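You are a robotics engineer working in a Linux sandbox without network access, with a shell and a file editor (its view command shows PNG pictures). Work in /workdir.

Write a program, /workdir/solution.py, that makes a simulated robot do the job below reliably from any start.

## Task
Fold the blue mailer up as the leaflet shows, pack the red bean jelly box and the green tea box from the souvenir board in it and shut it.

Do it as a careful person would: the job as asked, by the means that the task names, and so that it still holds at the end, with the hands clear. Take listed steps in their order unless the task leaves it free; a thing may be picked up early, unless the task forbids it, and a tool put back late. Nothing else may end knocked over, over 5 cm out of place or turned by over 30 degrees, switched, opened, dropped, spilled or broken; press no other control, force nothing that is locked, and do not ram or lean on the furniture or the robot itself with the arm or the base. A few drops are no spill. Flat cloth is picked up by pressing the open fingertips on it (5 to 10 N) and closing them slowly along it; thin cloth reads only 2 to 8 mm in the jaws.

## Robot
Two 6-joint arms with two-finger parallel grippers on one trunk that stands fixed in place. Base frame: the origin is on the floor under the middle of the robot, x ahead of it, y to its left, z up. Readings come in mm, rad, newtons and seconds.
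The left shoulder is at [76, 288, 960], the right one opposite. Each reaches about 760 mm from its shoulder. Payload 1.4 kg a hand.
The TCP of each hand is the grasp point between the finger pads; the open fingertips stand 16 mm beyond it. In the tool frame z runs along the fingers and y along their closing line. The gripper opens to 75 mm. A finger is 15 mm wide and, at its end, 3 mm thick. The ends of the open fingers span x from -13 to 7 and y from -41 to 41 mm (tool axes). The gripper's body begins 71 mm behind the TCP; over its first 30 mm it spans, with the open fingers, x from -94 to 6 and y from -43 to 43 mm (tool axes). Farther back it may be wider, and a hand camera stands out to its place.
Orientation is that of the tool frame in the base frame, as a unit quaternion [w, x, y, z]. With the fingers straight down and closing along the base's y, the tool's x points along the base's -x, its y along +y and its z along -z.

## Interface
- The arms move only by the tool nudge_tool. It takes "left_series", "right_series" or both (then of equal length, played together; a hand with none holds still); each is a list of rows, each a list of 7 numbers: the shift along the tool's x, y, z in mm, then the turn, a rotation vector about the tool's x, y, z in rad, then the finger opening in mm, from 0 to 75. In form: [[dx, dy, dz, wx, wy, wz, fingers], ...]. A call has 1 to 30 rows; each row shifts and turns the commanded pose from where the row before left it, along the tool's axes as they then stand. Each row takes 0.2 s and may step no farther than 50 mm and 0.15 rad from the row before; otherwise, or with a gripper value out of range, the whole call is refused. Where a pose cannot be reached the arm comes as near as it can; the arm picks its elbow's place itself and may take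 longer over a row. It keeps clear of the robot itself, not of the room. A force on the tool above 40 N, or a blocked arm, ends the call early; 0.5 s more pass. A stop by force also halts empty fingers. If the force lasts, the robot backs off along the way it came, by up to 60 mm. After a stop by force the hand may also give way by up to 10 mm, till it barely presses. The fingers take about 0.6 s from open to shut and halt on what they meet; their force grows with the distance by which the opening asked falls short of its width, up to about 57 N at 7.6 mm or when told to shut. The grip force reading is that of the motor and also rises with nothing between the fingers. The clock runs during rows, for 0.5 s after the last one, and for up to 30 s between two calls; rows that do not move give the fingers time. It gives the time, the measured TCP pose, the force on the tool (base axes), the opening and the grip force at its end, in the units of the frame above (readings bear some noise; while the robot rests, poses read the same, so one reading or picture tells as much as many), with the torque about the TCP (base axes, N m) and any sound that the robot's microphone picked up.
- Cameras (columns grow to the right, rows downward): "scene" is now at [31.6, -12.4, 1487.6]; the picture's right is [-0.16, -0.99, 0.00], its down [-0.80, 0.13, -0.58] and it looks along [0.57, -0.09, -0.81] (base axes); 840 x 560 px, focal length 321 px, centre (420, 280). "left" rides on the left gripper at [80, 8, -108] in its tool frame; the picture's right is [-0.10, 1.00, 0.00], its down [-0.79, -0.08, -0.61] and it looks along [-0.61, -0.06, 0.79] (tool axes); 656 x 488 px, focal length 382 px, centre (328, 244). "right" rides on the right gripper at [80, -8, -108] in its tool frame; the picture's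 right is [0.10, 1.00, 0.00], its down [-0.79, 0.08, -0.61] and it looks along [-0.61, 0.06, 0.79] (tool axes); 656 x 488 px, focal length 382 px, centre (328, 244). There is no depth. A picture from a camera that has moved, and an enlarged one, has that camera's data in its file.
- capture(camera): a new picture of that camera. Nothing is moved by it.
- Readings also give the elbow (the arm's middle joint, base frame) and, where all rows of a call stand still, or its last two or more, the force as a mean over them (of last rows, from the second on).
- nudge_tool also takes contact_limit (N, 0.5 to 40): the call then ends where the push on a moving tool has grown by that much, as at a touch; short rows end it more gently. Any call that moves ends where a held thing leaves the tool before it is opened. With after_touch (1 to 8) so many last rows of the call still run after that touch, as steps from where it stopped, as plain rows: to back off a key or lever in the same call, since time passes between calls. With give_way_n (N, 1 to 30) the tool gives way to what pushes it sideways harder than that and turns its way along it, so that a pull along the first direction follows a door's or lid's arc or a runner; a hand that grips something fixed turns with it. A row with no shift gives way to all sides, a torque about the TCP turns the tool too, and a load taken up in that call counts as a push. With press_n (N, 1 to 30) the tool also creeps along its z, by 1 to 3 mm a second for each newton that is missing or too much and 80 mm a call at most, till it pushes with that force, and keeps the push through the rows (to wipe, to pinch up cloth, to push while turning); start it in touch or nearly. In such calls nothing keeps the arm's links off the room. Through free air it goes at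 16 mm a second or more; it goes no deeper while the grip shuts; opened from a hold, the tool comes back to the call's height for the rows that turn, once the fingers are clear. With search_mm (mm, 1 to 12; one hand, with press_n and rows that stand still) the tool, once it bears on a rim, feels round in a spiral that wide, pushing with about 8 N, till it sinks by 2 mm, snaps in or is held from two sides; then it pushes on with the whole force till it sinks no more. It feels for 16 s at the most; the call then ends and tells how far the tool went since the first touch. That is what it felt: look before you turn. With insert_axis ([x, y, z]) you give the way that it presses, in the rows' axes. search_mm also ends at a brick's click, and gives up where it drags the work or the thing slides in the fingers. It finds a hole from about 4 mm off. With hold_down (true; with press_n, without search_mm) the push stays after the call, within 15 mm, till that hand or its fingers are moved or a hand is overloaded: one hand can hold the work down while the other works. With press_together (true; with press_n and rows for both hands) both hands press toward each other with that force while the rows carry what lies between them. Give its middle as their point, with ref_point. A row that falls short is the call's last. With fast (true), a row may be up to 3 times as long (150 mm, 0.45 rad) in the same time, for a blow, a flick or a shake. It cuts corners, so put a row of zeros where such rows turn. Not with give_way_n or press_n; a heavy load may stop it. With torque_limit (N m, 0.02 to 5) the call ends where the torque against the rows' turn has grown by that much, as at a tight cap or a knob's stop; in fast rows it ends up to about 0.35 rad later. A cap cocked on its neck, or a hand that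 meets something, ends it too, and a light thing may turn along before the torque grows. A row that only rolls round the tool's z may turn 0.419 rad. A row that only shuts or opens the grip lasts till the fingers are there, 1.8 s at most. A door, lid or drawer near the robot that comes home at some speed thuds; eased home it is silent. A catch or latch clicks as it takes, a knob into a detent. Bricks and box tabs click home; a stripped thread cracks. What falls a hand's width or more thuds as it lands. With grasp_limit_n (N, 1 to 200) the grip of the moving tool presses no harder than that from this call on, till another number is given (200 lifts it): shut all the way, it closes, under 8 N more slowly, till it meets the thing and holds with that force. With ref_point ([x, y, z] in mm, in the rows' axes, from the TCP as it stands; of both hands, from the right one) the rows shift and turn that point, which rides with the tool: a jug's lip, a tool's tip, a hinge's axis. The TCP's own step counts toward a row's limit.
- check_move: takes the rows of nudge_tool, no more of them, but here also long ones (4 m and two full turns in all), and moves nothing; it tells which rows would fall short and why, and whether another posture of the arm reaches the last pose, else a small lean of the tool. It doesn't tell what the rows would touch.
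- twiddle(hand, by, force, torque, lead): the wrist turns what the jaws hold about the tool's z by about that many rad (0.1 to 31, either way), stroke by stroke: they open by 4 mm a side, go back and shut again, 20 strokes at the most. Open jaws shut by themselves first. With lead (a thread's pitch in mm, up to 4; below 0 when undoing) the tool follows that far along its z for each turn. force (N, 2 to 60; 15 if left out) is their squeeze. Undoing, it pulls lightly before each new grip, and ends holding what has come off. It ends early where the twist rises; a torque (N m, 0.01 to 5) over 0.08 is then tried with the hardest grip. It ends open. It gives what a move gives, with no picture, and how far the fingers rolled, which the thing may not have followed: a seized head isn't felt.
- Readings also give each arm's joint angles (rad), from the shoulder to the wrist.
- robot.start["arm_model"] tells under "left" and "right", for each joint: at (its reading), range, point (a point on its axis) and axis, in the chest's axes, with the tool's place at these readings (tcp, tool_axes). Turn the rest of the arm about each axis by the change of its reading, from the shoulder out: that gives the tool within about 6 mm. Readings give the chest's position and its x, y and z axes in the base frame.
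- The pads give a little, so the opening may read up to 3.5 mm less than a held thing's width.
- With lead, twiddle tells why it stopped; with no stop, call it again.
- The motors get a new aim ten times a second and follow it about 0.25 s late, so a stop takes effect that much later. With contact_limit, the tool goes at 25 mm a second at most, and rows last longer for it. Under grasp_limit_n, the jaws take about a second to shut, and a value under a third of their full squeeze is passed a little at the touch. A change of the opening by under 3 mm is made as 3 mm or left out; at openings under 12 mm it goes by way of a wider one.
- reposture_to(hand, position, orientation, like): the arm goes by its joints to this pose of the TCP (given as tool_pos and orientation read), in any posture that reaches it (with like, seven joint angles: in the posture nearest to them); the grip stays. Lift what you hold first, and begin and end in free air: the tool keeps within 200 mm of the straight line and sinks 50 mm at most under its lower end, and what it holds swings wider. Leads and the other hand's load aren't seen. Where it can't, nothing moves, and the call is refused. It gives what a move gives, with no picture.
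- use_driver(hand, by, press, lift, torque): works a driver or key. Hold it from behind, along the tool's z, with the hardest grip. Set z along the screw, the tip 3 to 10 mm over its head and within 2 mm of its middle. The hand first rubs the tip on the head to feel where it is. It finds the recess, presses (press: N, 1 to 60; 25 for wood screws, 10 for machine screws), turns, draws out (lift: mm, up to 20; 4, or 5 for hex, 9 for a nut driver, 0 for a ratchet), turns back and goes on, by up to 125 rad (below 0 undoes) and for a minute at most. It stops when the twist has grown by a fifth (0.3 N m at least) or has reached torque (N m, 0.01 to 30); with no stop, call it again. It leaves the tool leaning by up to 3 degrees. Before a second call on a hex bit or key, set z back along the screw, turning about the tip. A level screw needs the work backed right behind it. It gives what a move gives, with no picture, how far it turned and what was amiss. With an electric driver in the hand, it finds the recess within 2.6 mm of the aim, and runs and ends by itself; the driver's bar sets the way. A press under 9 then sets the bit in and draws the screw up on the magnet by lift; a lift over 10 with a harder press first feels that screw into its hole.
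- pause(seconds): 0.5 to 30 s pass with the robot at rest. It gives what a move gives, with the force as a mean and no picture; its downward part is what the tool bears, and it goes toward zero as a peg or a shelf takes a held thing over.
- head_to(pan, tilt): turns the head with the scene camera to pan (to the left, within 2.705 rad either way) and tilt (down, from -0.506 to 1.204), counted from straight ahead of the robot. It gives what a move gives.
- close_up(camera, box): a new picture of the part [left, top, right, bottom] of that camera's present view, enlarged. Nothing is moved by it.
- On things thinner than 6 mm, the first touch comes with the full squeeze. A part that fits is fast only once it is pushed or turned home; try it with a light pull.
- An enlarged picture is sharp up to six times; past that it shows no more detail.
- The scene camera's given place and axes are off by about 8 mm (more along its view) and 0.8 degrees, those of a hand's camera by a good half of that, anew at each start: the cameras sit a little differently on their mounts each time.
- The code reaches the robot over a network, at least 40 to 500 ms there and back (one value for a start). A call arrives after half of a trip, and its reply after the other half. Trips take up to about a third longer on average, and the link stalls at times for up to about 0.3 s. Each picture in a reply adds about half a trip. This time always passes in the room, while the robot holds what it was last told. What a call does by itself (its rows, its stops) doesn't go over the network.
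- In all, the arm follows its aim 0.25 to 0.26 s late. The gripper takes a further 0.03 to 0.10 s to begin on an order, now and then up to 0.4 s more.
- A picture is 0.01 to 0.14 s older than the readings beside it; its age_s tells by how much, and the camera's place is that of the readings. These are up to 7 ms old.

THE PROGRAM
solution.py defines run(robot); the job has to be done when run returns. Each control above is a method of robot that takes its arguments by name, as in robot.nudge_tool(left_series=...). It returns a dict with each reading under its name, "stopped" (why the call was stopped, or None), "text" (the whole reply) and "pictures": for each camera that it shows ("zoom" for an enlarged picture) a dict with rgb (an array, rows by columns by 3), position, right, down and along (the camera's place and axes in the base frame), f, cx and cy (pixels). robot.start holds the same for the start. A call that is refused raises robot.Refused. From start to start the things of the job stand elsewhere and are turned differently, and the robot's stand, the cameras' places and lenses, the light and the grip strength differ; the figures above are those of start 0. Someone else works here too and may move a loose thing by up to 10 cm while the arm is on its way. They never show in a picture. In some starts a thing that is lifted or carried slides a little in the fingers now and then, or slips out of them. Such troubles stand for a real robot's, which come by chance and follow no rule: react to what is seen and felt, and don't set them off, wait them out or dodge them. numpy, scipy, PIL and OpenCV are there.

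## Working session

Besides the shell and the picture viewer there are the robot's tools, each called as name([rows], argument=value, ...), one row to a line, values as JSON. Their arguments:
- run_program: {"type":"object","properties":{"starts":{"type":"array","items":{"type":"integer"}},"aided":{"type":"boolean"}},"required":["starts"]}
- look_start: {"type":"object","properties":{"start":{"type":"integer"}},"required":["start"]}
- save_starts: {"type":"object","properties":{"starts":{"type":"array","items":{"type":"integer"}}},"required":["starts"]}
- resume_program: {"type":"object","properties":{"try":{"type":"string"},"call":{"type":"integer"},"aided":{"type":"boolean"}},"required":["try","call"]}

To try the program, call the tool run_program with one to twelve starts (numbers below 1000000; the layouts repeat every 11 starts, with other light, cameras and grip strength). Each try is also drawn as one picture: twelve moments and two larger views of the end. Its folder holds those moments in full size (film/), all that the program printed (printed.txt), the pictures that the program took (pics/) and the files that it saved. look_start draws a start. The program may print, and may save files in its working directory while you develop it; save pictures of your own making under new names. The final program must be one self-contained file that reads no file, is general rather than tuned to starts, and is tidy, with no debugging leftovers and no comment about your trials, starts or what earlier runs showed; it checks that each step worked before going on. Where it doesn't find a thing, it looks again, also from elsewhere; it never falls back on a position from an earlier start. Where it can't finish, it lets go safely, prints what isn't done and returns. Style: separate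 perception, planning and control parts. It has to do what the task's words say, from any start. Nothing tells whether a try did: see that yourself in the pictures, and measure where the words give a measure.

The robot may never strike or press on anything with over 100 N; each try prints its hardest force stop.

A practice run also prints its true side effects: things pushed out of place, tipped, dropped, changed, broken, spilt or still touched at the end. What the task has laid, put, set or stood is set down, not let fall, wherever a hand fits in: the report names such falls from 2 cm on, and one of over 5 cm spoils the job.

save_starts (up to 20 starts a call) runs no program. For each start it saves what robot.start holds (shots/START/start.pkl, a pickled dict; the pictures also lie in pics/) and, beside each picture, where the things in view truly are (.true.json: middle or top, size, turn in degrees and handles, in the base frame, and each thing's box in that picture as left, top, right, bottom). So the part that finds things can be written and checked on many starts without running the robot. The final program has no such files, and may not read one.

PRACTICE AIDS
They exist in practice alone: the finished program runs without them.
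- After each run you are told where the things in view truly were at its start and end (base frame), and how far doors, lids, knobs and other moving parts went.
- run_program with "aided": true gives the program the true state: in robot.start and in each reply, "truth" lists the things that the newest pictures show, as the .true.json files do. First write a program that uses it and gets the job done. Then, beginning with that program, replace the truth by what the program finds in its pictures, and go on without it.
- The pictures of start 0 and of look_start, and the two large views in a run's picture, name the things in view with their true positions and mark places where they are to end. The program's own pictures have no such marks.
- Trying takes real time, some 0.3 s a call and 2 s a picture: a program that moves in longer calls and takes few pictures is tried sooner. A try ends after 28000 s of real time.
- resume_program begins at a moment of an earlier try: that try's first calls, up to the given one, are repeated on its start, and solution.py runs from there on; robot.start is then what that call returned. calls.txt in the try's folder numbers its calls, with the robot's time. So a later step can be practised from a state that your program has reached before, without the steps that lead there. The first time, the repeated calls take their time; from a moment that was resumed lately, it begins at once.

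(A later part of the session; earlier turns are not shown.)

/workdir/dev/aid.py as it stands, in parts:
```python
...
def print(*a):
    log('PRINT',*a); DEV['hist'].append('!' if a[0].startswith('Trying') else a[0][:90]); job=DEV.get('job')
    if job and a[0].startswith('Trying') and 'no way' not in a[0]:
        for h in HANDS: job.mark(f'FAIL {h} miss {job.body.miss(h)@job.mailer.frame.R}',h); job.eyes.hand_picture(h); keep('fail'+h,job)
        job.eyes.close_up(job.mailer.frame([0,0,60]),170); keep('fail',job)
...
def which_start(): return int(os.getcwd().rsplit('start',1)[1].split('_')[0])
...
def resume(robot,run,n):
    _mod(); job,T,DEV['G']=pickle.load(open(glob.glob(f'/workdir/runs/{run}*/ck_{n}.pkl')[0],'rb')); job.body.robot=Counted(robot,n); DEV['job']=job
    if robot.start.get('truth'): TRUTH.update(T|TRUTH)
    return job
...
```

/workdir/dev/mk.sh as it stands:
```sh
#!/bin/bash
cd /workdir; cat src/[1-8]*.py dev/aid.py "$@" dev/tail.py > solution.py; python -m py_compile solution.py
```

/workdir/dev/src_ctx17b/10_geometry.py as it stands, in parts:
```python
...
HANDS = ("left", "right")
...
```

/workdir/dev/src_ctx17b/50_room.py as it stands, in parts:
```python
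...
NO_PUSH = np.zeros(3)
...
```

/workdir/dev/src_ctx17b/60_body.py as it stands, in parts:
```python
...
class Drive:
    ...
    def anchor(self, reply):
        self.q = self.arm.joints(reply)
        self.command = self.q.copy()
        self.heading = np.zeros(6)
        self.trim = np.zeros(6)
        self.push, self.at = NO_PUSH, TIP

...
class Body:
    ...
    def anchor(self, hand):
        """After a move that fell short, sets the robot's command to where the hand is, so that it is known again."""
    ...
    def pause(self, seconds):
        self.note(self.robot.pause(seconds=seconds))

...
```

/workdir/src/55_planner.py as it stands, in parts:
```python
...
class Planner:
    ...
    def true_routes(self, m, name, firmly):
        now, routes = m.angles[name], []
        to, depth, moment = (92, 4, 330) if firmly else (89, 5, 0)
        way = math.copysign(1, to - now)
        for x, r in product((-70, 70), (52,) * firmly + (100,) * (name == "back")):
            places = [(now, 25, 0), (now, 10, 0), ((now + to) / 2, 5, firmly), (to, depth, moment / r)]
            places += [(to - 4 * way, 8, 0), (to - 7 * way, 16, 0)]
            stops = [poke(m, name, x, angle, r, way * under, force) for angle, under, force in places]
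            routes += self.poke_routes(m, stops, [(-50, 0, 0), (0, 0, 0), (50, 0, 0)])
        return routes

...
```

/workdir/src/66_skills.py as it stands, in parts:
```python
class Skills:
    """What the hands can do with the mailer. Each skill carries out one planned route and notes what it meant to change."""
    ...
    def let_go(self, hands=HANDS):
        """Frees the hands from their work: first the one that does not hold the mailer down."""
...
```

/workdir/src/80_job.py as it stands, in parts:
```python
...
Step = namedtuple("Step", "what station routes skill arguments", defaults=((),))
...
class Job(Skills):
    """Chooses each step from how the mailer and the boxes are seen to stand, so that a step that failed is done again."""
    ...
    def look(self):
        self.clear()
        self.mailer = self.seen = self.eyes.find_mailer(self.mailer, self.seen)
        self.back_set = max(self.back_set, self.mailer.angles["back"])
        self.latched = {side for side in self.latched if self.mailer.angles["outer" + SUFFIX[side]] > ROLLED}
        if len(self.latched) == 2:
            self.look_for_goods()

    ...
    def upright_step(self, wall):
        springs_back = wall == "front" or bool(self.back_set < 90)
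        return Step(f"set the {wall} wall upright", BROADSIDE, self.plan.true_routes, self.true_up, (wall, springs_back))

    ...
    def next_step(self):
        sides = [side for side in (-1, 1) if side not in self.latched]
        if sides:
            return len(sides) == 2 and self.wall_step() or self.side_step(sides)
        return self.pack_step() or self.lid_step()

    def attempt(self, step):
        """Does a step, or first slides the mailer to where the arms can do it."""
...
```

```bash
cd /workdir && cat > dev/e50.py <<'EOF'
DEV['marks']=False; DEV['cap']=3000
def _stop(self): raise Halt
Job.pack_step=_stop
_tu=Skills.true_up
def _t(self,*a):
    DEV['marks']=True
    try: _tu(self,*a)
    finally: DEV['marks']=False
Skills.true_up=_t
def start_job(robot):
    s=which_start()
    job=resume(robot,f'098_start{s}',{4004:355,4007:371}[s]); job.holding=NO_PUSH
    b=job.body; b.pause(0.5)
    b.adrift.update(HANDS)
    for h in HANDS: b.anchor(h)
    job.back_set=93; job.look()
    return job
def carry_on(job):
    while step:=job.next_step():
        if len(job.latched)==1 or job.tries[step.what]>4: break
        try: job.attempt(step)
        except Trouble as t: print(f"Trying to {step.what}: {t}"); job.let_go()
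        job.look()
def run(robot):
    carry_on(start_job(robot))
EOF
bash dev/mk.sh dev/e50.py; cat src/46_eyes.py; grep -n "STEP\|SAW" runs/098_start4004/log.txt | tail -12;  grep -n "STEP\|SAW" runs/098_start4007/log.txt | tail -12
```

```text
USUAL_TABLE = 740.0         # a first guess at the height of a table, until the blank has been seen on it
GLOBE = np.array([unit(v) for v in product((-1, 0, 1), repeat=3) if any(v)])


class Eyes:
    """Takes pictures, each with its camera where it truly stands and the robot's own parts masked."""

    def __init__(self, body):
        self.body = body
        self.askew = Frame()                # the scene camera's true frame in its given one
        self.head = self.home = tuple(body.reply["head pan, tilt"])
        self.whole = None

    def _scene(self, shot):
        picture = Picture(shot)
        picture.camera = picture.camera @ self.askew
        for hand, arm in self.body.arms.items():
            pose = self.body.pose(hand)
            links = [centre + GLOBE * 55 for centre in arm.postures(pose.p[None], pose.R[None])[2][0]]
            picture.hide(links + [arm.foot + GLOBE * 90] + [pose(hull) for hull in hand_hulls(self.body.opening(hand))], 6)
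        return picture

    def scene_picture(self):
        self.whole = self._scene(self.body.note(self.body.robot.capture(camera="scene"))["pictures"]["scene"])
        return self.whole

    def look_round(self):
        """Scene pictures with the head as usual, then turned other ways."""
        for head in (self.home, (0.3, 1.0), (-0.3, 1.0), (0.7, 0.9), (-0.7, 0.9)):
            if head != self.head:
                self.head = head
                self.body.note(self.body.robot.head_to(pan=head[0], tilt=head[1]))
                self.body.pause(1)
            yield self.scene_picture()

    def close_up(self, points, margin):
        """The part of the scene camera's view that holds these points, enlarged."""
        size = np.array(self.whole.hidden.shape[::-1])
        uv = self.whole.project((np.reshape(points, (-1, 1, 3)) + GLOBE * margin).reshape(-1, 3))
        half = size * np.clip((np.ptp(uv, axis=0) / size).max(), 1 / 6, 1) / 2
        middle = np.clip((uv.min(0) + uv.max(0)) / 2, half, size - half)
        box = [int(v) for v in (*(middle - half), *(middle + half))]
        return self._scene(self.body.note(self.body.robot.close_up(camera="scene", box=box))["pictures"]["zoom"])

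    def view_of_blank(self, blank):
        """The scene camera's frame in the flat blank's, or None where the blank isn't about there."""
        picture = self.close_up(np.vstack(blank.outlines()), 45)
        camera, _, share = register_blank(picture, blank.frame.inverse() @ picture.camera,
                                          (25, 18, 12, 8, 5, 3, 3), np.array([30.0, 15]))
        return camera if share > 0.6 else None

    def find_blank(self):
        for whole in self.look_round():
            frame = spot_mailer(whole, Mailer(Frame([400, 0, USUAL_TABLE])), range(0, 360, 3))
            camera = frame and self.view_of_blank(Mailer(frame))
            if camera:
                self.home = self.head
                level = axes_from(Z, x=(self.whole.camera.R @ camera.R.T)[:, 0])
                return Mailer(placed(self.whole.camera.p, level, camera.p))
        raise Trouble("the flat mailer was not found")

    def view_of_mailer(self, likely, frame):
        """The mailer as it stands near a frame, and what share of its outline was found."""
        likely = [mailer.moved(frame) for mailer in likely]
        picture = self.close_up(np.vstack([mailer.card().points[::9] for mailer in likely]), 50)
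        mailer, share = MailerFit(picture, likely).best()
        return mailer, share if np.linalg.norm(mailer.frame.p - frame.p) < 45 else 0

    def find_mailer(self, meant, before):
        """The mailer as it stands after a step, which may or may not have done what it was meant to."""
        likely = [meant, before][:1 + (meant.angles != before.angles)]
        for whole in self.look_round():
            views = [self.view_of_mailer(likely, meant.frame)]
            for mailer in (meant, before):
                frame = views[-1][1] < 0.6 and spot_mailer(whole, mailer, range(-60, 61, 3))
                if frame:
                    views.append(self.view_of_mailer(likely, frame))
            mailer, share = max(views, key=lambda view: view[1])
            if share > 0.45:
                return mailer
        raise Trouble("the mailer was lost from sight")

    def view_of_good(self, name, spot, reach, table, mailer):
        """The box within reach of a spot, or None."""
        for _, near in patches(self.close_up(spot, reach), name, table):
            good = good_in(self.close_up(near, 70), name, table, mailer)
            if good:
                return good

    def find_good(self, name, likely, table, mailer):
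        """Looks for a box at some likely spots, and then all over the table."""
        spots = np.array(list(product((400, 640), (-130, 130, -390, 390, -650, 650), table[:1, 2])))
        for whole in self.look_round():
            for spot, reach in [(spot, 110) for spot in likely] + [(spot, 170) for spot in spots]:
                good = whole.holds(whole.project(spot)) and self.view_of_good(name, spot, reach, table, mailer)
                if good:
                    return good

    def is_screened(self, good, mailer):
        """Whether the mailer stands between the scene camera and a box."""
        return sample(self.whole.mask(mailer.outlines()), self.whole.project(good.corners())).mean() > 100

    def align(self, camera):
        """Takes note of where the scene camera truly is."""
        self.askew = self.askew @ self.whole.camera.inverse() @ camera
        self.whole.camera = camera

    def hand_picture(self, hand):
        body = self.body
        picture = Picture(body.note(body.robot.capture(camera=hand))["pictures"][hand])
        w, x, y, z = body.reply[hand + "_orientation"]
        read = Frame(body.reply[hand + "_tool_pos"], Rotation.from_quat([x, y, z, w]).as_matrix())
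        picture.mount = read.inverse() @ picture.camera
        picture.camera = body.arms[hand].true_camera(body.joints(hand), body.give(hand), picture.mount)
        picture.hide([body.pose(hand)(hull) for hull in hand_hulls(body.opening(hand))[:9]], 10)
        return picture

    def is_under_hand(self, hand, good):
        """Whether the hand's camera shows a box where it was seen before."""
        picture = self.hand_picture(hand)
        expected = (picture.mask([good.corners()]) > 0) & (picture.hidden == 0)
        near, around = (tinted(picture, good.name, good.corners(margin)) for margin in (11, 35))
        filled = cv2.contourArea(cv2.convexHull(np.argwhere(near))) if near.any() else 0
        return filled >= 0.5 * expected.sum() and (around & ~near).sum() <= 0.15 * near.sum()


99:STEP fold in the ear fearL: left -0.1 -0.1 #267 t=556
109:SAW #299 0.88 fearL=85 front=75 wingR=-3 
110:STEP fold in the ear fearR: right -0.3 -0.3 #299 t=618
120:SAW #330 0.87 fearR=91 wingL=-5 
121:STEP raise the side wall L: left 2.3 2.3 #330 t=678
130:SAW #355 0.82 back=72 front=83 outerL=50 y=98 ERR wingL-7
131:STEP set the back wall upright: right 12.4 12.4 #355 t=740
138:SAW #367 0.84 x=411 yaw=-95 ERR wingL-6
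139:STEP set the back wall upright: right 2.8 2.8 #367 t=768
144:SAW #396 0.86 back=91 x=415 ERR wingL-7
145:STEP roll the side wall L: left 5.0 5.0 #396 t=830
163:SAW #463 0.76 bearL=90 fearL=90 front=88 innerL=96 outerL=90 topL=83 y=95 
105:STEP fold in the ear fearL: left -0.1 -0.1 #277 t=584
115:SAW #308 0.96 fearL=89 
116:STEP fold in the ear fearR: right -0.3 -0.3 #308 t=646
126:SAW #337 0.94 fearR=91 
127:STEP raise the side wall L: left 2.1 2.1 #337 t=705
136:SAW #371 0.94 front=85 outerL=51 
137:STEP set the back wall upright: right 14.2 14.2 #371 t=774
144:SAW #386 0.96 y=98 yaw=-97 
145:STEP set the back wall upright: right 1.9 1.9 #386 t=806
150:SAW #408 0.95 back=90 bearL=87 lid=3 x=426 
151:STEP roll the side wall L: left 5.0 5.0 #408 t=858
171:SAW #485 0.82 bearL=90 front=88 innerL=96 lid=-1 outerL=90 topL=83 wingL=-4 
```

resume_program(try="097_start4004", call=381, aided=true)

```text
start 4004: the program ran to its end; ended at 996 s after 101 calls; force stops 0; side effects: none; picture: runs/099_start4004/film.png
truly, at the start (base frame, mm): blue mailer middle [442.0, 122.0, 744.0], turned -74.0 degrees; red bean jelly box middle [491.0, -261.0, 760.0], turned -116.0 degrees; blue mailer inside top [446.0, 123.0, 746.0], turned -74.0 degrees; green tea box middle [579.0, -303.0, 759.0], turned -116.0 degrees; blue mailer front wall middle [357.0, 97.0, 744.0], turned to 0.0 degrees (shut 90.0, open 0.0); blue mailer left front ear middle [326.0, 208.0, 744.0], turned to -0.0 degrees (shut 90.0, open 0.0); blue mailer left outer wall middle [407.0, 243.0, 744.0], turned to -0.0 degrees (shut 90.0, open 0.0); blue mailer right front ear middle [390.0, -13.0, 744.0], turned to -0.0 degrees (shut 90.0, open 0.0); blue mailer left wall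 top middle [397.0, 277.0, 744.0], turned to 0.0 degrees (shut 90.0, open 0.0); blue mailer left inner wall middle [387.0, 311.0, 744.0], turned to 0.0 degrees (shut 90.0, open 0.0); blue mailer right outer wall middle [477.0, 1.0, 744.0], turned to -0.0 degrees (shut 90.0, open 0.0); blue mailer back wall middle [528.0, 147.0, 744.0], turned to -0.0 degrees (shut 90.0, open 0.0); blue mailer left back ear middle [494.0, 257.0, 744.0], turned to 0.0 degrees (shut 90.0, open 0.0); blue mailer right wall top middle [487.0, -33.0, 744.0], turned to 0.0 degrees (shut 90.0, open 0.0); blue mailer right back ear middle [558.0, 36.0, 744.0], turned to 0.0 degrees (shut 90.0, open 0.0); blue mailer right inner wall middle [497.0, -67.0, 744.0], turned to 0.0 degrees (shut 90.0, open 0.0)
truly, at the end (base frame, mm): blue mailer middle [418.0, 97.0, 744.0], turned -89.0 degrees; red bean jelly box middle [491.0, -261.0, 760.0], turned -116.0 degrees; blue mailer inside top [422.0, 97.0, 746.0], turned -89.0 degrees; green tea box middle [579.0, -303.0, 759.0], turned -116.0 degrees; blue mailer left lid wing middle [476.0, 204.0, 864.0], turned to 0.1 degrees (shut 90.0, open 0.0); blue mailer left wall top middle [416.0, 187.0, 810.0], turned to 81.1 degrees (shut 90.0, open 0.0); blue mailer left front ear middle [384.0, 187.0, 776.0], turned to 89.5 degrees (shut 90.0, open 0.0); blue mailer left outer wall middle [416.0, 191.0, 777.0], turned to 89.6 degrees (shut 90.0, open 0.0); blue mailer left inner wall middle [416.0, 184.0, 778.0], turned to 98.2 degrees (shut 90.0, open 0.0); blue mailer left back ear middle [449.0, 188.0, 776.0], turned to 89.5 degrees (shut 90.0, open 0.0); souvenir board middle [537.0, -283.0, 748.0], turned -116.0 degrees; blue mailer tuck flap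 middle [479.0, 98.0, 948.0], turned to 1.3 degrees (shut 90.0, open 0.0)
truly, parts that move: blue mailer front wall turns from 90 (shut) to 0 (open) degrees: 0 at the start, 0 to 140.1 on the way, 87.9 at the end; blue mailer left front ear turns from 90 (shut) to 0 (open) degrees: -0 at the start, -7.6 to 153 on the way, 89.5 at the end; blue mailer left outer wall turns from 90 (shut) to 0 (open) degrees: -0 at the start, -0 to 90.4 on the way, 89.6 at the end; blue mailer right front ear turns from 90 (shut) to 0 (open) degrees: -0 at the start, -7.6 to 153.4 on the way, 91.2 at the end; blue mailer left wall top turns from 90 (shut) to 0 (open) degrees: 0 at the start, 0 to 98.4 on the way, 81.1 at the end; blue mailer left inner wall turns from 90 (shut) to 0 (open) degrees: 0 at the start, 0 to 108.3 on the way, 98.2 at the end; blue mailer right outer wall turns from 90 (shut) to 0 (open) degrees: -0 at the start, -0 to 1.4 on the way, 0.1 at the end; blue mailer back wall turns from 90 (shut) to 0 (open) degrees: -0 at the start, -0 to 154.5 on the way, 88.1 at the end
DONE set-back set-back roll-L cpu 19 wall 1125
```

resume_program(try="097_start4007", call=378, aided=true)

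```text
start 4007: the program ran to its end; ended at 930 s after 64 calls; force stops 0; side effects: none; picture: runs/100_start4007/film.png
truly, at the start (base frame, mm): blue mailer middle [460.0, 40.0, 743.0], turned -128.0 degrees; red bean jelly box middle [440.0, -352.0, 758.0], turned -147.0 degrees; blue mailer inside top [463.0, 37.0, 744.0], turned -128.0 degrees; green tea box middle [492.0, -430.0, 757.0], turned -147.0 degrees; blue mailer left front ear middle [462.0, 184.0, 743.0], turned to -0.0 degrees (shut 90.0, open 0.0); blue mailer front wall middle [390.0, 94.0, 743.0], turned to 0.0 degrees (shut 90.0, open 0.0); souvenir board middle [467.0, -393.0, 746.0], turned -147.0 degrees; blue mailer left inner wall middle [582.0, 195.0, 743.0], turned to 0.0 degrees (shut 90.0, open 0.0); blue mailer left wall top middle [560.0, 167.0, 743.0], turned to 0.0 degrees (shut 90.0, open 0.0); blue mailer left outer wall middle [538.0, 139.0, 743.0], turned to -0.0 degrees (shut 90.0, open 0.0)
truly, at the end (base frame, mm): blue mailer middle [415.0, 62.0, 743.0], turned -92.0 degrees; red bean jelly box middle [440.0, -352.0, 758.0], turned -147.0 degrees; blue mailer inside top [419.0, 62.0, 744.0], turned -92.0 degrees; green tea box middle [492.0, -430.0, 757.0], turned -147.0 degrees; souvenir board middle [467.0, -393.0, 746.0], turned -147.0 degrees; blue mailer left lid wing middle [474.0, 167.0, 863.0], turned to 0.4 degrees (shut 90.0, open 0.0); blue mailer left wall top middle [418.0, 152.0, 808.0], turned to 80.4 degrees (shut 90.0, open 0.0); blue mailer left front ear middle [385.0, 153.0, 775.0], turned to 89.5 degrees (shut 90.0, open 0.0); blue mailer left outer wall middle [418.0, 156.0, 775.0], turned to 89.6 degrees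 (shut 90.0, open 0.0); blue mailer left inner wall middle [418.0, 149.0, 777.0], turned to 98.9 degrees (shut 90.0, open 0.0); blue mailer left back ear middle [449.0, 151.0, 774.0], turned to 89.5 degrees (shut 90.0, open 0.0)
truly, parts that move: blue mailer left front ear turns from 90 (shut) to 0 (open) degrees: -0 at the start, -16.8 to 152.9 on the way, 89.5 at the end; blue mailer front wall turns from 90 (shut) to 0 (open) degrees: 0 at the start, 0 to 144 on the way, 88 at the end; blue mailer left inner wall turns from 90 (shut) to 0 (open) degrees: 0 at the start, 0 to 110.1 on the way, 98.9 at the end; blue mailer left wall top turns from 90 (shut) to 0 (open) degrees: 0 at the start, 0 to 98.2 on the way, 80.4 at the end; blue mailer left outer wall turns from 90 (shut) to 0 (open) degrees: -0 at the start, -0 to 90.4 on the way, 89.6 at the end; blue mailer right front ear turns from 90 (shut) to 0 (open) degrees: -0 at the start, -16.8 to 150.5 on the way, 89.3 at the end; blue mailer left back ear turns from 90 (shut) to 0 (open) degrees: 0 at the start, -51.6 to 144.4 on the way, 89.5 at the end; blue mailer back wall turns from 90 (shut) to 0 (open) degrees: -0 at the start, -0 to 154.1 on the way, 90.2 at the end
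DONE set-back roll-L cpu 14 wall 1012
```

```bash
cd /workdir; cat runs/099_start4004/log.txt | cut -c1-200; echo; cat runs/100_start4007/log.txt | cut -c1-200
```

```text
SAW #360 0.85 back=78 bearL=89 bearR=87 fearL=91 fearR=91 front=83 outerL=50 wingL=-4 x=424 y=99 yaw=-89 
STEP set the back wall upright: right 5.1 5.1 #360 t=808
  true_up #375 [67 86 96] g0/39 F10,19 back=78 bearL=88 bearR=87 fearL=91 fearR=91 front=83 gw=-116 gx=579 gy=-303 gz=759 outerL=49 rw=-116 rx=491 ry=-261 rz=760 x=414 y=99 yaw=-89
  true_up #377 [68 72 99] g0/39 F11,19 back=87
  true_up #379 [68 62 97] g0/39 F11,19 back=92
  true_up #384 [67 85 97] g0/39 F6,19 
SAW #391 0.88 back=93 
STEP set the back wall upright: right 4.8 4.8 #391 t=872
  true_up #399 [ 64  44 100] g0/39 F7,23 x=416
  true_up #401 [ 67  52 100] g0/40 F5,22 back=90
  true_up #403 [66 55 99] g0/39 F7,23 back=88
  true_up #407 [69 30 93] g0/39 F5,22 
SAW #415 0.88 back=88 x=428 
STEP roll the side wall L: left 4.5 4.5 #415 t=927
  take #418 [ 20 -62  41] g18/0 F6,4
  take #419 [ 20 -61  43] g2/57 F2,4
  take #420 [ 20 -59  42] g2/57 F5,4
  roll_side #430 [-183    5   89] g0/43 F2,15
  roll_side #432 [-133    4  118] g20/0 F3,14
  roll_side #433 [-99   4 116] g45/0 F7,14
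  roll_side #434 [-81   4 100] g62/0 F3,14
  roll_side #435 [-72   5  73] g72/0 F4,14
  roll_side #438 [-73   4  46] g69/0 F3,14
  roll_side #441 [-69   3  33] g61/1 F4,14
  roll_side #442 [-76   5  21] g49/0 F4,13
  roll_side #443 [-78   5  15] g35/1 F5,13
  squeeze #444 [-89   7  13] g9/43 F13,13
  SOUND 445 click, click
  squeeze #445 [-90   5   4] g10/5 F18,13
  roll_side #447 [-94   6  90] g30/0 F3,13
SAW #456 0.83 front=88 innerL=96 outerL=90 topL=83 wingR=-3 

SAW #376 0.94 back=78 bearL=86 bearR=88 fearL=89 fearR=90 front=87 outerL=51 tuck=3 x=421 y=67 yaw=-90 
STEP set the back wall upright: right 5.7 5.7 #376 t=803
  true_up #382 [65 84 97] g0/38 F9,19 back=79 bearL=86 bearR=88 fearL=91 fearR=89 front=86 gw=-147 gx=492 gy=-430 gz=757 outerL=50 rw=-147 rx=440 ry=-352 rz=758 tuck=3 x=411 y=62 yaw=-91
  true_up #384 [67 71 98] g0/38 F10,18 back=83
  true_up #386 [67 64 99] g0/38 F9,18 back=90
  true_up #394 [ 66  85 100] g0/39 F3,19 back=91 bearL=88
SAW #402 0.94 back=90 
STEP roll the side wall L: left 5.0 5.0 #402 t=866
  take #406 [ 23 -59  43] g18/0 F3,3
  take #407 [ 22 -58  42] g2/55 F4,4
  take #408 [ 22 -57  42] g2/55 F4,3
  roll_side #412 [-186   -4   92] g0/38 F3,15
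  roll_side #413 [-135   -7  121] g20/0 F5,15
  roll_side #414 [-99  -8 116] g45/0 F6,15
  roll_side #415 [-79  -8  99] g62/0 F5,14
  roll_side #416 [-70  -7  75] g72/1 F5,14
  roll_side #419 [-71  -7  47] g69/0 F3,14
  roll_side #421 [-69  -6  34] g61/0 F4,14
  roll_side #422 [-74  -7  23] g49/0 F3,14
  roll_side #423 [-80  -8  16] g35/1 F4,14
  squeeze #424 [-91  -6  16] g8/55 F13,15
  SOUND 425 click, click
  squeeze #425 [-93  -7   5] g9/4 F21,14
  roll_side #427 [-91  -7  90] g30/0 F3,13
SAW #435 0.86 bearL=90 innerL=96 outerL=90 topL=83 x=425 
```

```bash
cd /workdir && sed -i 's/(92, 4, 330) if firmly else (89, 5, 0)/(92, 4, 330) if firmly else (89, 7, 0)/' src/55_planner.py && grep -n "if firmly else" src/55_planner.py && cat > dev/e51.py <<'EOF'
def run(robot):
    job=start_job(robot); job.back_set=85
    job.attempt(job.upright_step("back")); job.look()
    job.back_set=93
    DEV['marks']=True
    step=Step("roll the side wall L", None, job.plan.roll_routes, job.roll_side, (-1,))
    try: job.attempt(step)
    except Trouble as t: print(f"Trying to {step.what}: {t}"); job.let_go()
    DEV['marks']=False
    job.look()
    carry_on(job)
EOF
grep -n "SUFFIX =" src/*.py; bash dev/mk.sh dev/e50.py dev/e51.py
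```

```text
214:        to, depth, moment = (92, 4, 330) if firmly else (89, 7, 0)
src/20_mailer.py:14:SUFFIX = {1: "R", -1: "L"}
```

resume_program(try="097_start4007", call=378, aided=true)

```text
start 4007: the program ran to its end; ended at 1055 s after 137 calls; force stops 0; side effects: none; picture: runs/101_start4007/film.png
truly, at the start (base frame, mm): blue mailer middle [460.0, 40.0, 743.0], turned -128.0 degrees; red bean jelly box middle [440.0, -352.0, 758.0], turned -147.0 degrees; blue mailer inside top [463.0, 37.0, 744.0], turned -128.0 degrees; green tea box middle [492.0, -430.0, 757.0], turned -147.0 degrees; blue mailer left front ear middle [462.0, 184.0, 743.0], turned to -0.0 degrees (shut 90.0, open 0.0); blue mailer front wall middle [390.0, 94.0, 743.0], turned to 0.0 degrees (shut 90.0, open 0.0); souvenir board middle [467.0, -393.0, 746.0], turned -147.0 degrees; blue mailer left inner wall middle [582.0, 195.0, 743.0], turned to 0.0 degrees (shut 90.0, open 0.0); blue mailer left wall top middle [560.0, 167.0, 743.0], turned to 0.0 degrees (shut 90.0, open 0.0); blue mailer left outer wall middle [538.0, 139.0, 743.0], turned to -0.0 degrees (shut 90.0, open 0.0)
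truly, at the end (base frame, mm): blue mailer middle [420.0, 60.0, 743.0], turned -93.0 degrees; red bean jelly box middle [440.0, -352.0, 758.0], turned -147.0 degrees; blue mailer inside top [424.0, 60.0, 744.0], turned -93.0 degrees; green tea box middle [492.0, -430.0, 757.0], turned -147.0 degrees; souvenir board middle [467.0, -393.0, 746.0], turned -147.0 degrees; blue mailer left lid wing middle [486.0, 163.0, 863.0], turned to -0.2 degrees (shut 90.0, open 0.0); blue mailer left wall top middle [425.0, 150.0, 808.0], turned to 81.5 degrees (shut 90.0, open 0.0); blue mailer left front ear middle [392.0, 152.0, 775.0], turned to 89.5 degrees (shut 90.0, open 0.0); blue mailer left outer wall middle [425.0, 153.0, 775.0], turned to 89.6 degrees (shut 90.0, open 0.0); blue mailer left inner wall middle [425.0, 146.0, 777.0], turned to 97.8 degrees (shut 90.0, open 0.0); blue mailer left back ear middle [458.0, 148.0, 775.0], turned to 89.5 degrees (shut 90.0, open 0.0)
truly, parts that move: blue mailer left front ear turns from 90 (shut) to 0 (open) degrees: -0 at the start, -0 to 90.8 on the way, 89.5 at the end; blue mailer front wall turns from 90 (shut) to 0 (open) degrees: 0 at the start, 0 to 90.5 on the way, 87.5 at the end; blue mailer left inner wall turns from 90 (shut) to 0 (open) degrees: 0 at the start, 0 to 107.3 on the way, 97.8 at the end; blue mailer left wall top turns from 90 (shut) to 0 (open) degrees: 0 at the start, 0 to 98.1 on the way, 81.5 at the end; blue mailer left outer wall turns from 90 (shut) to 0 (open) degrees: -0 at the start, -0 to 90.4 on the way, 89.6 at the end; blue mailer left lid wing turns from 90 (shut) to 0 (open) degrees: 0.4 at the start, -0.3 to 14.3 on the way, -0.2 at the end; blue mailer left back ear turns from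 90 (shut) to 0 (open) degrees: 85.6 at the start, 85.6 to 90.1 on the way, 89.5 at the end; blue mailer back wall turns from 90 (shut) to 0 (open) degrees: 79.1 at the start, 79.1 to 92.4 on the way, 88 at the end
DONE set-back roll-L ! set-back roll-L cpu 23 wall 357
```

resume_program(try="097_start4004", call=381, aided=true)

```text
start 4004: the program ran to its end; ended at 950 s after 92 calls; force stops 0; side effects: none; picture: runs/102_start4004/film.png
truly, at the start (base frame, mm): blue mailer middle [442.0, 122.0, 744.0], turned -74.0 degrees; red bean jelly box middle [491.0, -261.0, 760.0], turned -116.0 degrees; blue mailer inside top [446.0, 123.0, 746.0], turned -74.0 degrees; green tea box middle [579.0, -303.0, 759.0], turned -116.0 degrees; blue mailer front wall middle [357.0, 97.0, 744.0], turned to 0.0 degrees (shut 90.0, open 0.0); blue mailer left front ear middle [326.0, 208.0, 744.0], turned to -0.0 degrees (shut 90.0, open 0.0); blue mailer left outer wall middle [407.0, 243.0, 744.0], turned to -0.0 degrees (shut 90.0, open 0.0); blue mailer right front ear middle [390.0, -13.0, 744.0], turned to -0.0 degrees (shut 90.0, open 0.0); blue mailer left wall top middle [397.0, 277.0, 744.0], turned to 0.0 degrees (shut 90.0, open 0.0); blue mailer left inner wall middle [387.0, 311.0, 744.0], turned to 0.0 degrees (shut 90.0, open 0.0); blue mailer right outer wall middle [477.0, 1.0, 744.0], turned to -0.0 degrees (shut 90.0, open 0.0); blue mailer back wall middle [528.0, 147.0, 744.0], turned to -0.0 degrees (shut 90.0, open 0.0); blue mailer left back ear middle [494.0, 257.0, 744.0], turned to 0.0 degrees (shut 90.0, open 0.0); blue mailer right wall top middle [487.0, -33.0, 744.0], turned to 0.0 degrees (shut 90.0,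 open 0.0); blue mailer right back ear middle [558.0, 36.0, 744.0], turned to 0.0 degrees (shut 90.0, open 0.0); blue mailer right inner wall middle [497.0, -67.0, 744.0], turned to 0.0 degrees (shut 90.0, open 0.0)
truly, at the end (base frame, mm): blue mailer middle [415.0, 96.0, 744.0], turned -90.0 degrees; red bean jelly box middle [491.0, -261.0, 760.0], turned -116.0 degrees; blue mailer inside top [419.0, 96.0, 746.0], turned -90.0 degrees; green tea box middle [579.0, -303.0, 759.0], turned -116.0 degrees; blue mailer left lid wing middle [473.0, 203.0, 864.0], turned to 0.6 degrees (shut 90.0, open 0.0); blue mailer left wall top middle [414.0, 186.0, 810.0], turned to 80.7 degrees (shut 90.0, open 0.0); blue mailer left front ear middle [381.0, 186.0, 776.0], turned to 89.5 degrees (shut 90.0, open 0.0); blue mailer left outer wall middle [414.0, 190.0, 777.0], turned to 89.6 degrees (shut 90.0, open 0.0); blue mailer left inner wall middle [414.0, 183.0, 778.0], turned to 98.6 degrees (shut 90.0, open 0.0); souvenir board middle [537.0, -283.0, 748.0], turned -116.0 degrees; blue mailer tuck flap middle [475.0, 97.0, 948.0], turned to 1.3 degrees (shut 90.0, open 0.0)
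truly, parts that move: blue mailer front wall turns from 90 (shut) to 0 (open) degrees: 0 at the start, 0 to 90.5 on the way, 87.6 at the end; blue mailer left front ear turns from 90 (shut) to 0 (open) degrees: -0 at the start, -0 to 90.8 on the way, 89.5 at the end; blue mailer left outer wall turns from 90 (shut) to 0 (open) degrees: -0 at the start, -0 to 90.4 on the way, 89.6 at the end; blue mailer right front ear turns from 90 (shut) to 0 (open) degrees: -0 at the start, -0 to 91.2 on the way, 91.2 at the end; blue mailer left wall top turns from 90 (shut) to 0 (open) degrees: 0 at the start, 0 to 91.8 on the way, 80.7 at the end; blue mailer left inner wall turns from 90 (shut) to 0 (open) degrees: 0 at the start, 0 to 108 on the way, 98.6 at the end; blue mailer right outer wall turns from 90 (shut) to 0 (open) degrees: -0 at the start, -0 to 1 on the way, 0.4 at the end; blue mailer back wall turns from 90 (shut) to 0 (open) degrees: -0 at the start, -0 to 92.4 on the way, 88.1 at the end
DONE set-back roll-L cpu 14 wall 223
```

```bash
cd /workdir; cat runs/101_start4007/log.txt | cut -c1-170; echo; cat runs/102_start4004/log.txt | cut -c1-170
```

```text
SAW #376 0.94 back=78 bearL=86 bearR=88 fearL=89 fearR=90 front=87 outerL=51 tuck=3 x=421 y=67 yaw=-90 
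STEP set the back wall upright: right 4.1 4.1 #376 t=803
  true_up #382 [64 84 97] g0/38 F14,17 back=79 bearL=86 bearR=88 fearL=91 fearR=89 front=86 gw=-147 gx=492 gy=-430 gz=757 outerL=50 rw=-147 rx=440 ry=-352 rz=758 tuck=3 x
  true_up #385 [ 64  67 100] g0/38 F7,19 back=86
  true_up #387 [66 56 97] g0/38 F13,18 back=92 bearL=88 lid=4
  true_up #391 [ 68  84 102] g0/38 F2,18 lid=1
SAW #399 0.93 back=91 bearL=88 lid=3 
STEP roll the side wall L: left 5.8 5.8 #399 t=864
  take #402 [ 23 -60  42] g18/0 F4,4 
  take #404 [ 22 -59  43] g3/54 F5,3 x=413
  take #406 [ 23 -58  43] g3/55 F5,5 
  roll_side #415 [-187    7   95] g0/38 F5,14 
  back_out #421 [-197    2   78] g0/43 F4,14 back=84 bearL=86 front=88 x=417 y=59 yaw=-93
PRINT Trying to roll the side wall L: the left hand is held up
  FAIL left miss [ 1.  -3.2 -3.1] #422 [-197    2   78] g0/43 F4,14 
  FAIL right miss [ 3.1  4.7 -2. ] #424 [ 23 -56  40] g3/56 F14,4 
SAW #437 0.95 back=83 bearL=86 x=427 y=65 
STEP set the back wall upright: right 5.5 5.5 #437 t=920
  true_up #445 [69 77 89] g0/38 F13,18 front=86
  true_up #449 [ 67  67 100] g0/37 F2,18 back=87
  true_up #451 [66 65 98] g0/38 F10,19 
  true_up #459 [ 65  87 104] g0/37 F2,18 back=90
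SAW #468 0.94 back=89 
STEP roll the side wall L: left 4.9 4.9 #468 t=986
  take #474 [ 22 -61  42] g18/0 F4,3
  take #475 [ 22 -61  42] g2/54 F4,3
  take #476 [ 21 -59  42] g2/55 F4,4
  roll_side #484 [-184  -21   90] g0/42 F3,13
  roll_side #486 [-133  -20  120] g20/0 F7,14
  roll_side #487 [-97 -20 116] g45/0 F4,15
  roll_side #488 [-79 -19  99] g62/0 F8,14
  roll_side #489 [-70 -19  73] g72/0 F4,14
  roll_side #492 [-72 -19  46] g69/0 F3,14
  roll_side #493 [-69 -20  34] g61/0 F6,13
  roll_side #495 [-74 -20  22] g49/0 F1,14
  roll_side #496 [-81 -20  17] g35/1 F5,13
  squeeze #497 [-93 -19  16] g8/55 F12,12
  SOUND 498 click, click
  squeeze #498 [-94 -20   5] g9/5 F21,13
  roll_side #500 [-96 -19  89] g30/0 F4,13
SAW #508 0.82 bearL=90 innerL=96 lid=0 outerL=90 topL=83 wingL=-6 x=430 

SAW #360 0.84 back=78 bearL=89 bearR=87 fearL=91 fearR=91 front=83 outerL=50 wingL=-4 x=424 y=99 yaw=-89 
STEP set the back wall upright: right 4.0 4.0 #360 t=808
  true_up #372 [66 87 98] g0/39 F8,17 back=78 bearL=88 bearR=87 fearL=91 fearR=91 front=83 gw=-116 gx=579 gy=-303 gz=759 outerL=49 rw=-116 rx=491 ry=-261 rz=760 x=414 y=9
  true_up #376 [65 70 98] g0/38 F12,18 back=91
  true_up #378 [66 59 99] g0/39 F5,17 lid=4
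  true_up #382 [ 68  84 103] g0/39 F10,18 lid=1
SAW #389 0.89 back=92 lid=3 
STEP roll the side wall L: left 5.8 5.8 #389 t=872
  take #396 [ 22 -62  41] g18/0 F3,2 
  take #398 [ 21 -61  41] g2/57 F5,1 
  take #400 [ 21 -57  42] g2/57 F5,3 x=417 y=101
  roll_side #405 [-185    7   95] g0/43 F2,12 front=87
  roll_side #409 [-122    3  124] g20/0 F4,12 back=83 innerL=4 outerL=79 topL=4 x=420 y=98
  roll_side #413 [-94   3 119] g45/0 F2,12 bearL=90 innerL=10 outerL=90 topL=13
  roll_side #415 [-82   7 104] g62/0 F4,12 innerL=14 topL=32
  roll_side #418 [-69   7  77] g72/0 F4,12 topL=63
  roll_side #421 [-72   7  48] g69/0 F1,12 bearL=89 innerL=29 outerL=86 topL=84
  roll_side #423 [-72   5  34] g61/0 F5,10 innerL=38 outerL=88 topL=90
  roll_side #427 [-76   2  21] g49/0 F4,12 innerL=55
  roll_side #431 [-82   1  15] g35/1 F5,12 innerL=70
  squeeze #433 [-88   3  14] g8/55 F16,12 innerL=108 outerL=90 topL=72
  SOUND 435 click, click
  squeeze #435 [-88   2   8] g9/5 F25,11 back=87 innerL=100 topL=81
  roll_side #438 [-92   6  91] g30/0 F3,11 
SAW #447 0.79 back=89 front=88 innerL=96 outerL=90 topL=83 y=97 
```

```bash
cd /workdir && cp -r src dev/src_ctx18a && cat src/[1-8]*.py > solution.py && python -m py_compile solution.py && python dev/lint.py; cat dev/mockall.sh; timeout 560 bash dev/mockall.sh 2>&1 | tail -20; cat src/[1-8]*.py > solution.py; cp solution.py dev/sol_103.py; grep -n -i "start\b\|trial\|debug\|earlier\|open(" solution.py | head
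```

```text
unused run
unused local hand_card links
unused local pierced links
unused local hand_solid links
undefined top self
2586 lines 0 triple blanks ['-\nclass Arm', '-\nclass Picture', ')\ndef hand_field', ')\ndef hand_skin', '-\nclass Drive', ')\nclass Skills']
cd /workdir; (OMP_NUM_THREADS=1 python dev/mock.py 0 1 2 3 4 5 > /tmp/m0.txt 2>&1 &  OMP_NUM_THREADS=1 python dev/mock.py 6 7 8 9 10 > /tmp/m1.txt 2>&1; wait); cat /tmp/m0.txt /tmp/m1.txt | cut -c1-700
start 0 rai-tuck:linf (465,130,-28|48) lif-lid:l7 fol-bearL:l20 (425,125,-89|49) carry 8 z 121 gap 28 34 0.1s carry 10 z 120 gap 29 34 0.1s ok 372 calls 933s cpu 27 2be4aa2f
start 1 rai-tuck:linf (420,155,-28|9) fol-bearL:l67 (410,125,-96|22) carry 14 z 119 gap 28 23 0.1s carry 13 z 119 gap 29 31 0.1s ben-flap:l8 (405,120,-62|73) ok 383 calls 940s cpu 34 77a1af42
start 2 rai-tuck:linf (420,180,-21|23) fol-bearL:linf (410,175,-96|19) carry 13 z 121 gap 28 32 0.1s pac-box:r8 carry 11 z 124 gap 29 41 0.1s ben-flap:l32 (405,120,-62|42) ok 388 calls 952s cpu 34 123f1eec
start 3 rai-tuck:linf (465,105,-28|78) fol-bearL:l13 (425,100,-96|112) carry 8 z 97 gap 25 27 0.1s carry 8 z 121 gap 29 34 0.1s ben-flap:l9 (450,70,-69|201) ok 384 calls 947s cpu 29 90b60567
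start 4 rai-tuck:linf (465,130,-28|-2) lif-lid:l7 fol-bearL:l20 (425,100,-89|95) carry 7 z 122 gap 28 35 0.1s carry 7 z 121 gap 28 30 0.1s ben-flap:l6 ok 372 calls 930s cpu 27 6042d295
start 5 rai-tuck:linf (420,155,-28|23) fol-bearL:l67 (410,125,-89|17) carry 13 z 120 gap 28 34 0.1s carry 12 z 121 gap 28 35 0.1s ok 374 calls 929s cpu 28 c0fe53a7
start 6 lif-lid:linf (420,180,-21|28) fol-bearL:linf (395,250,-96|18) rai-R:r7 carry 8 z 120 gap 28 33 0.1s pac-box:linf (405,120,-62|34) carry 7 z 120 gap 29 29 0.1s ok 393 calls 975s cpu 39 6f36de23
start 7 rai-front:linf (435,180,-28|47) lif-lid:l6 fla-fearL:l-0 fol-bearL:l61 (410,275,-89|30) rol-L:l16 (440,250,-75|29) rai-R:r12 (410,275,-89|29) rol-R:r19 (410,175,-89|47) carry 8 z 122 gap 28 35 0.1s carry 9 z 122 gap 29 36 0.1s ok 434 calls 1049s cpu 33 65d3c40e
start 8 rai-front:linf (480,130,-28|56) lif-lid:l7 fla-fearL:l-0 fol-bearL:l8 (425,225,-89|60) carry 7 z 119 gap 28 25 0.1s pac-box:linf (450,120,-69|82) carry 7 z 120 gap 28 36 0.0s ok 412 calls 1013s cpu 28 df9c021d
start 9 rai-tuck:linf (390,280,-28|22) lif-lid:l7 fol-wall:l8 fol-bearL:linf (365,275,-89|18) rai-L:linf (395,200,-110|29) rai-R:r22 (380,250,-103|30) rol-R:r11 (395,225,-89|49) pac-box:linf (375,170,-69|34) carry 9 z 119 gap 28 33 0.1s pac-box:linf (405,195,-55|33) carry 8 z 119 gap 28 31 0.1s ok 436 calls 1065s cpu 38 5fa512aa
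start 10 rai-tuck:linf (420,230,-21|5) fol-bearL:linf (410,125,-96|16) carry 13 z 119 gap 26 20 0.1s pac-box:linf (405,195,-62|12) carry 8 z 119 gap 29 27 0.1s ok 385 calls 950s cpu 38 b17e11bb
577:    start = np.concatenate([np.zeros(4)] + [arm.errors / Arm.ERROR_SPREAD for arm in arms.values()])
578:    return apply(gauss_newton(misfit, start, 10))
875:        start, change, share = mailer, np.zeros(len(names) + 3), 0
889:                origins, axes = stacked(reshaped(start, change, names).panels.values())
895:            mailer = reshaped(start, change, names)
1131:        start, shares = mailer.frame, np.linspace(0, 1, 19)
1132:        first, last = self.clearances(mailer, [start, goal])
1142:            way = [Frame(start.p + (goal.p - start.p) * b + bow * 4 * share * (1 - share), start.towards(goal, a).R)
1216:        for earlier, stop in zip([None] + stops, stops):
1227:                total[i, j] += self.brush((p0[j], axes0[j], earlier.card.points), (p[i], axes[i], stop.card.points), stop)
```

```bash
cd /workdir && grep -n "links" solution.py | head -20; grep -n "def top" -A6 solution.py; cmp solution.py dev/sol_103.py
```

```text
288:    # Balls that cover the links, as blends of shoulder, elbow, knuckle, wrist and wrist motor.
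375:        """How far the links stand from the motors' readings; heading is each joint's last way of moving."""
924:            links = [centre + GLOBE * 55 for centre in arm.postures(pose.p[None], pose.R[None])[2][0]]
925:            picture.hide(links + [arm.foot + GLOBE * 90] + [pose(hull) for hull in hand_hulls(self.body.opening(hand))], 6)
1154:        q, margin, links = arm.postures(p, R)
1164:                short = np.maximum(shortfall(p[live], R[live], links[live]).reshape(live.sum(), -1).max(1), 0)
1170:        def table(p, R, links):
1173:            arm_x, _, arm_z = (links[:, arm.LOWER_ARM] - arm.BALL_RADIUS).transpose(2, 0, 1)
1177:        def own_arm(p, R, links):
1178:            return 55 - hand_distance((links[:, arm.UPPER_ARM] - p[:, None]) @ R, opening)
1180:        def links_near(points, radius):
1183:            return lambda p, R, links: reach - tree.query(links, distance_upper_bound=reach)[0]
1188:        def hand_card(p, R, links):
1192:        def pierced(p, R, links):
1202:        def hand_solid(p, R, links):
1206:        checks = [table, own_arm, pierced] + [links_near(solid[solid[:, 3] == r, :3], r) for r in set(solid[:, 3])]
1209:        for check in [links_near(card.points, 0)] + [hand_card] * bool(len(near(card.points))):
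1115:    def top(self):
1116-        return np.c_[self.outline, np.full(len(self.outline), self.table)]
1117-
1118-    def support(self, points):
1119-        """How far inside the table's edge these points lie, at least."""
1120-        return min(cv2.pointPolygonTest(self.outline, (float(x), float(y)), True) for x, y, _ in np.atleast_2d(points))
1121-
```

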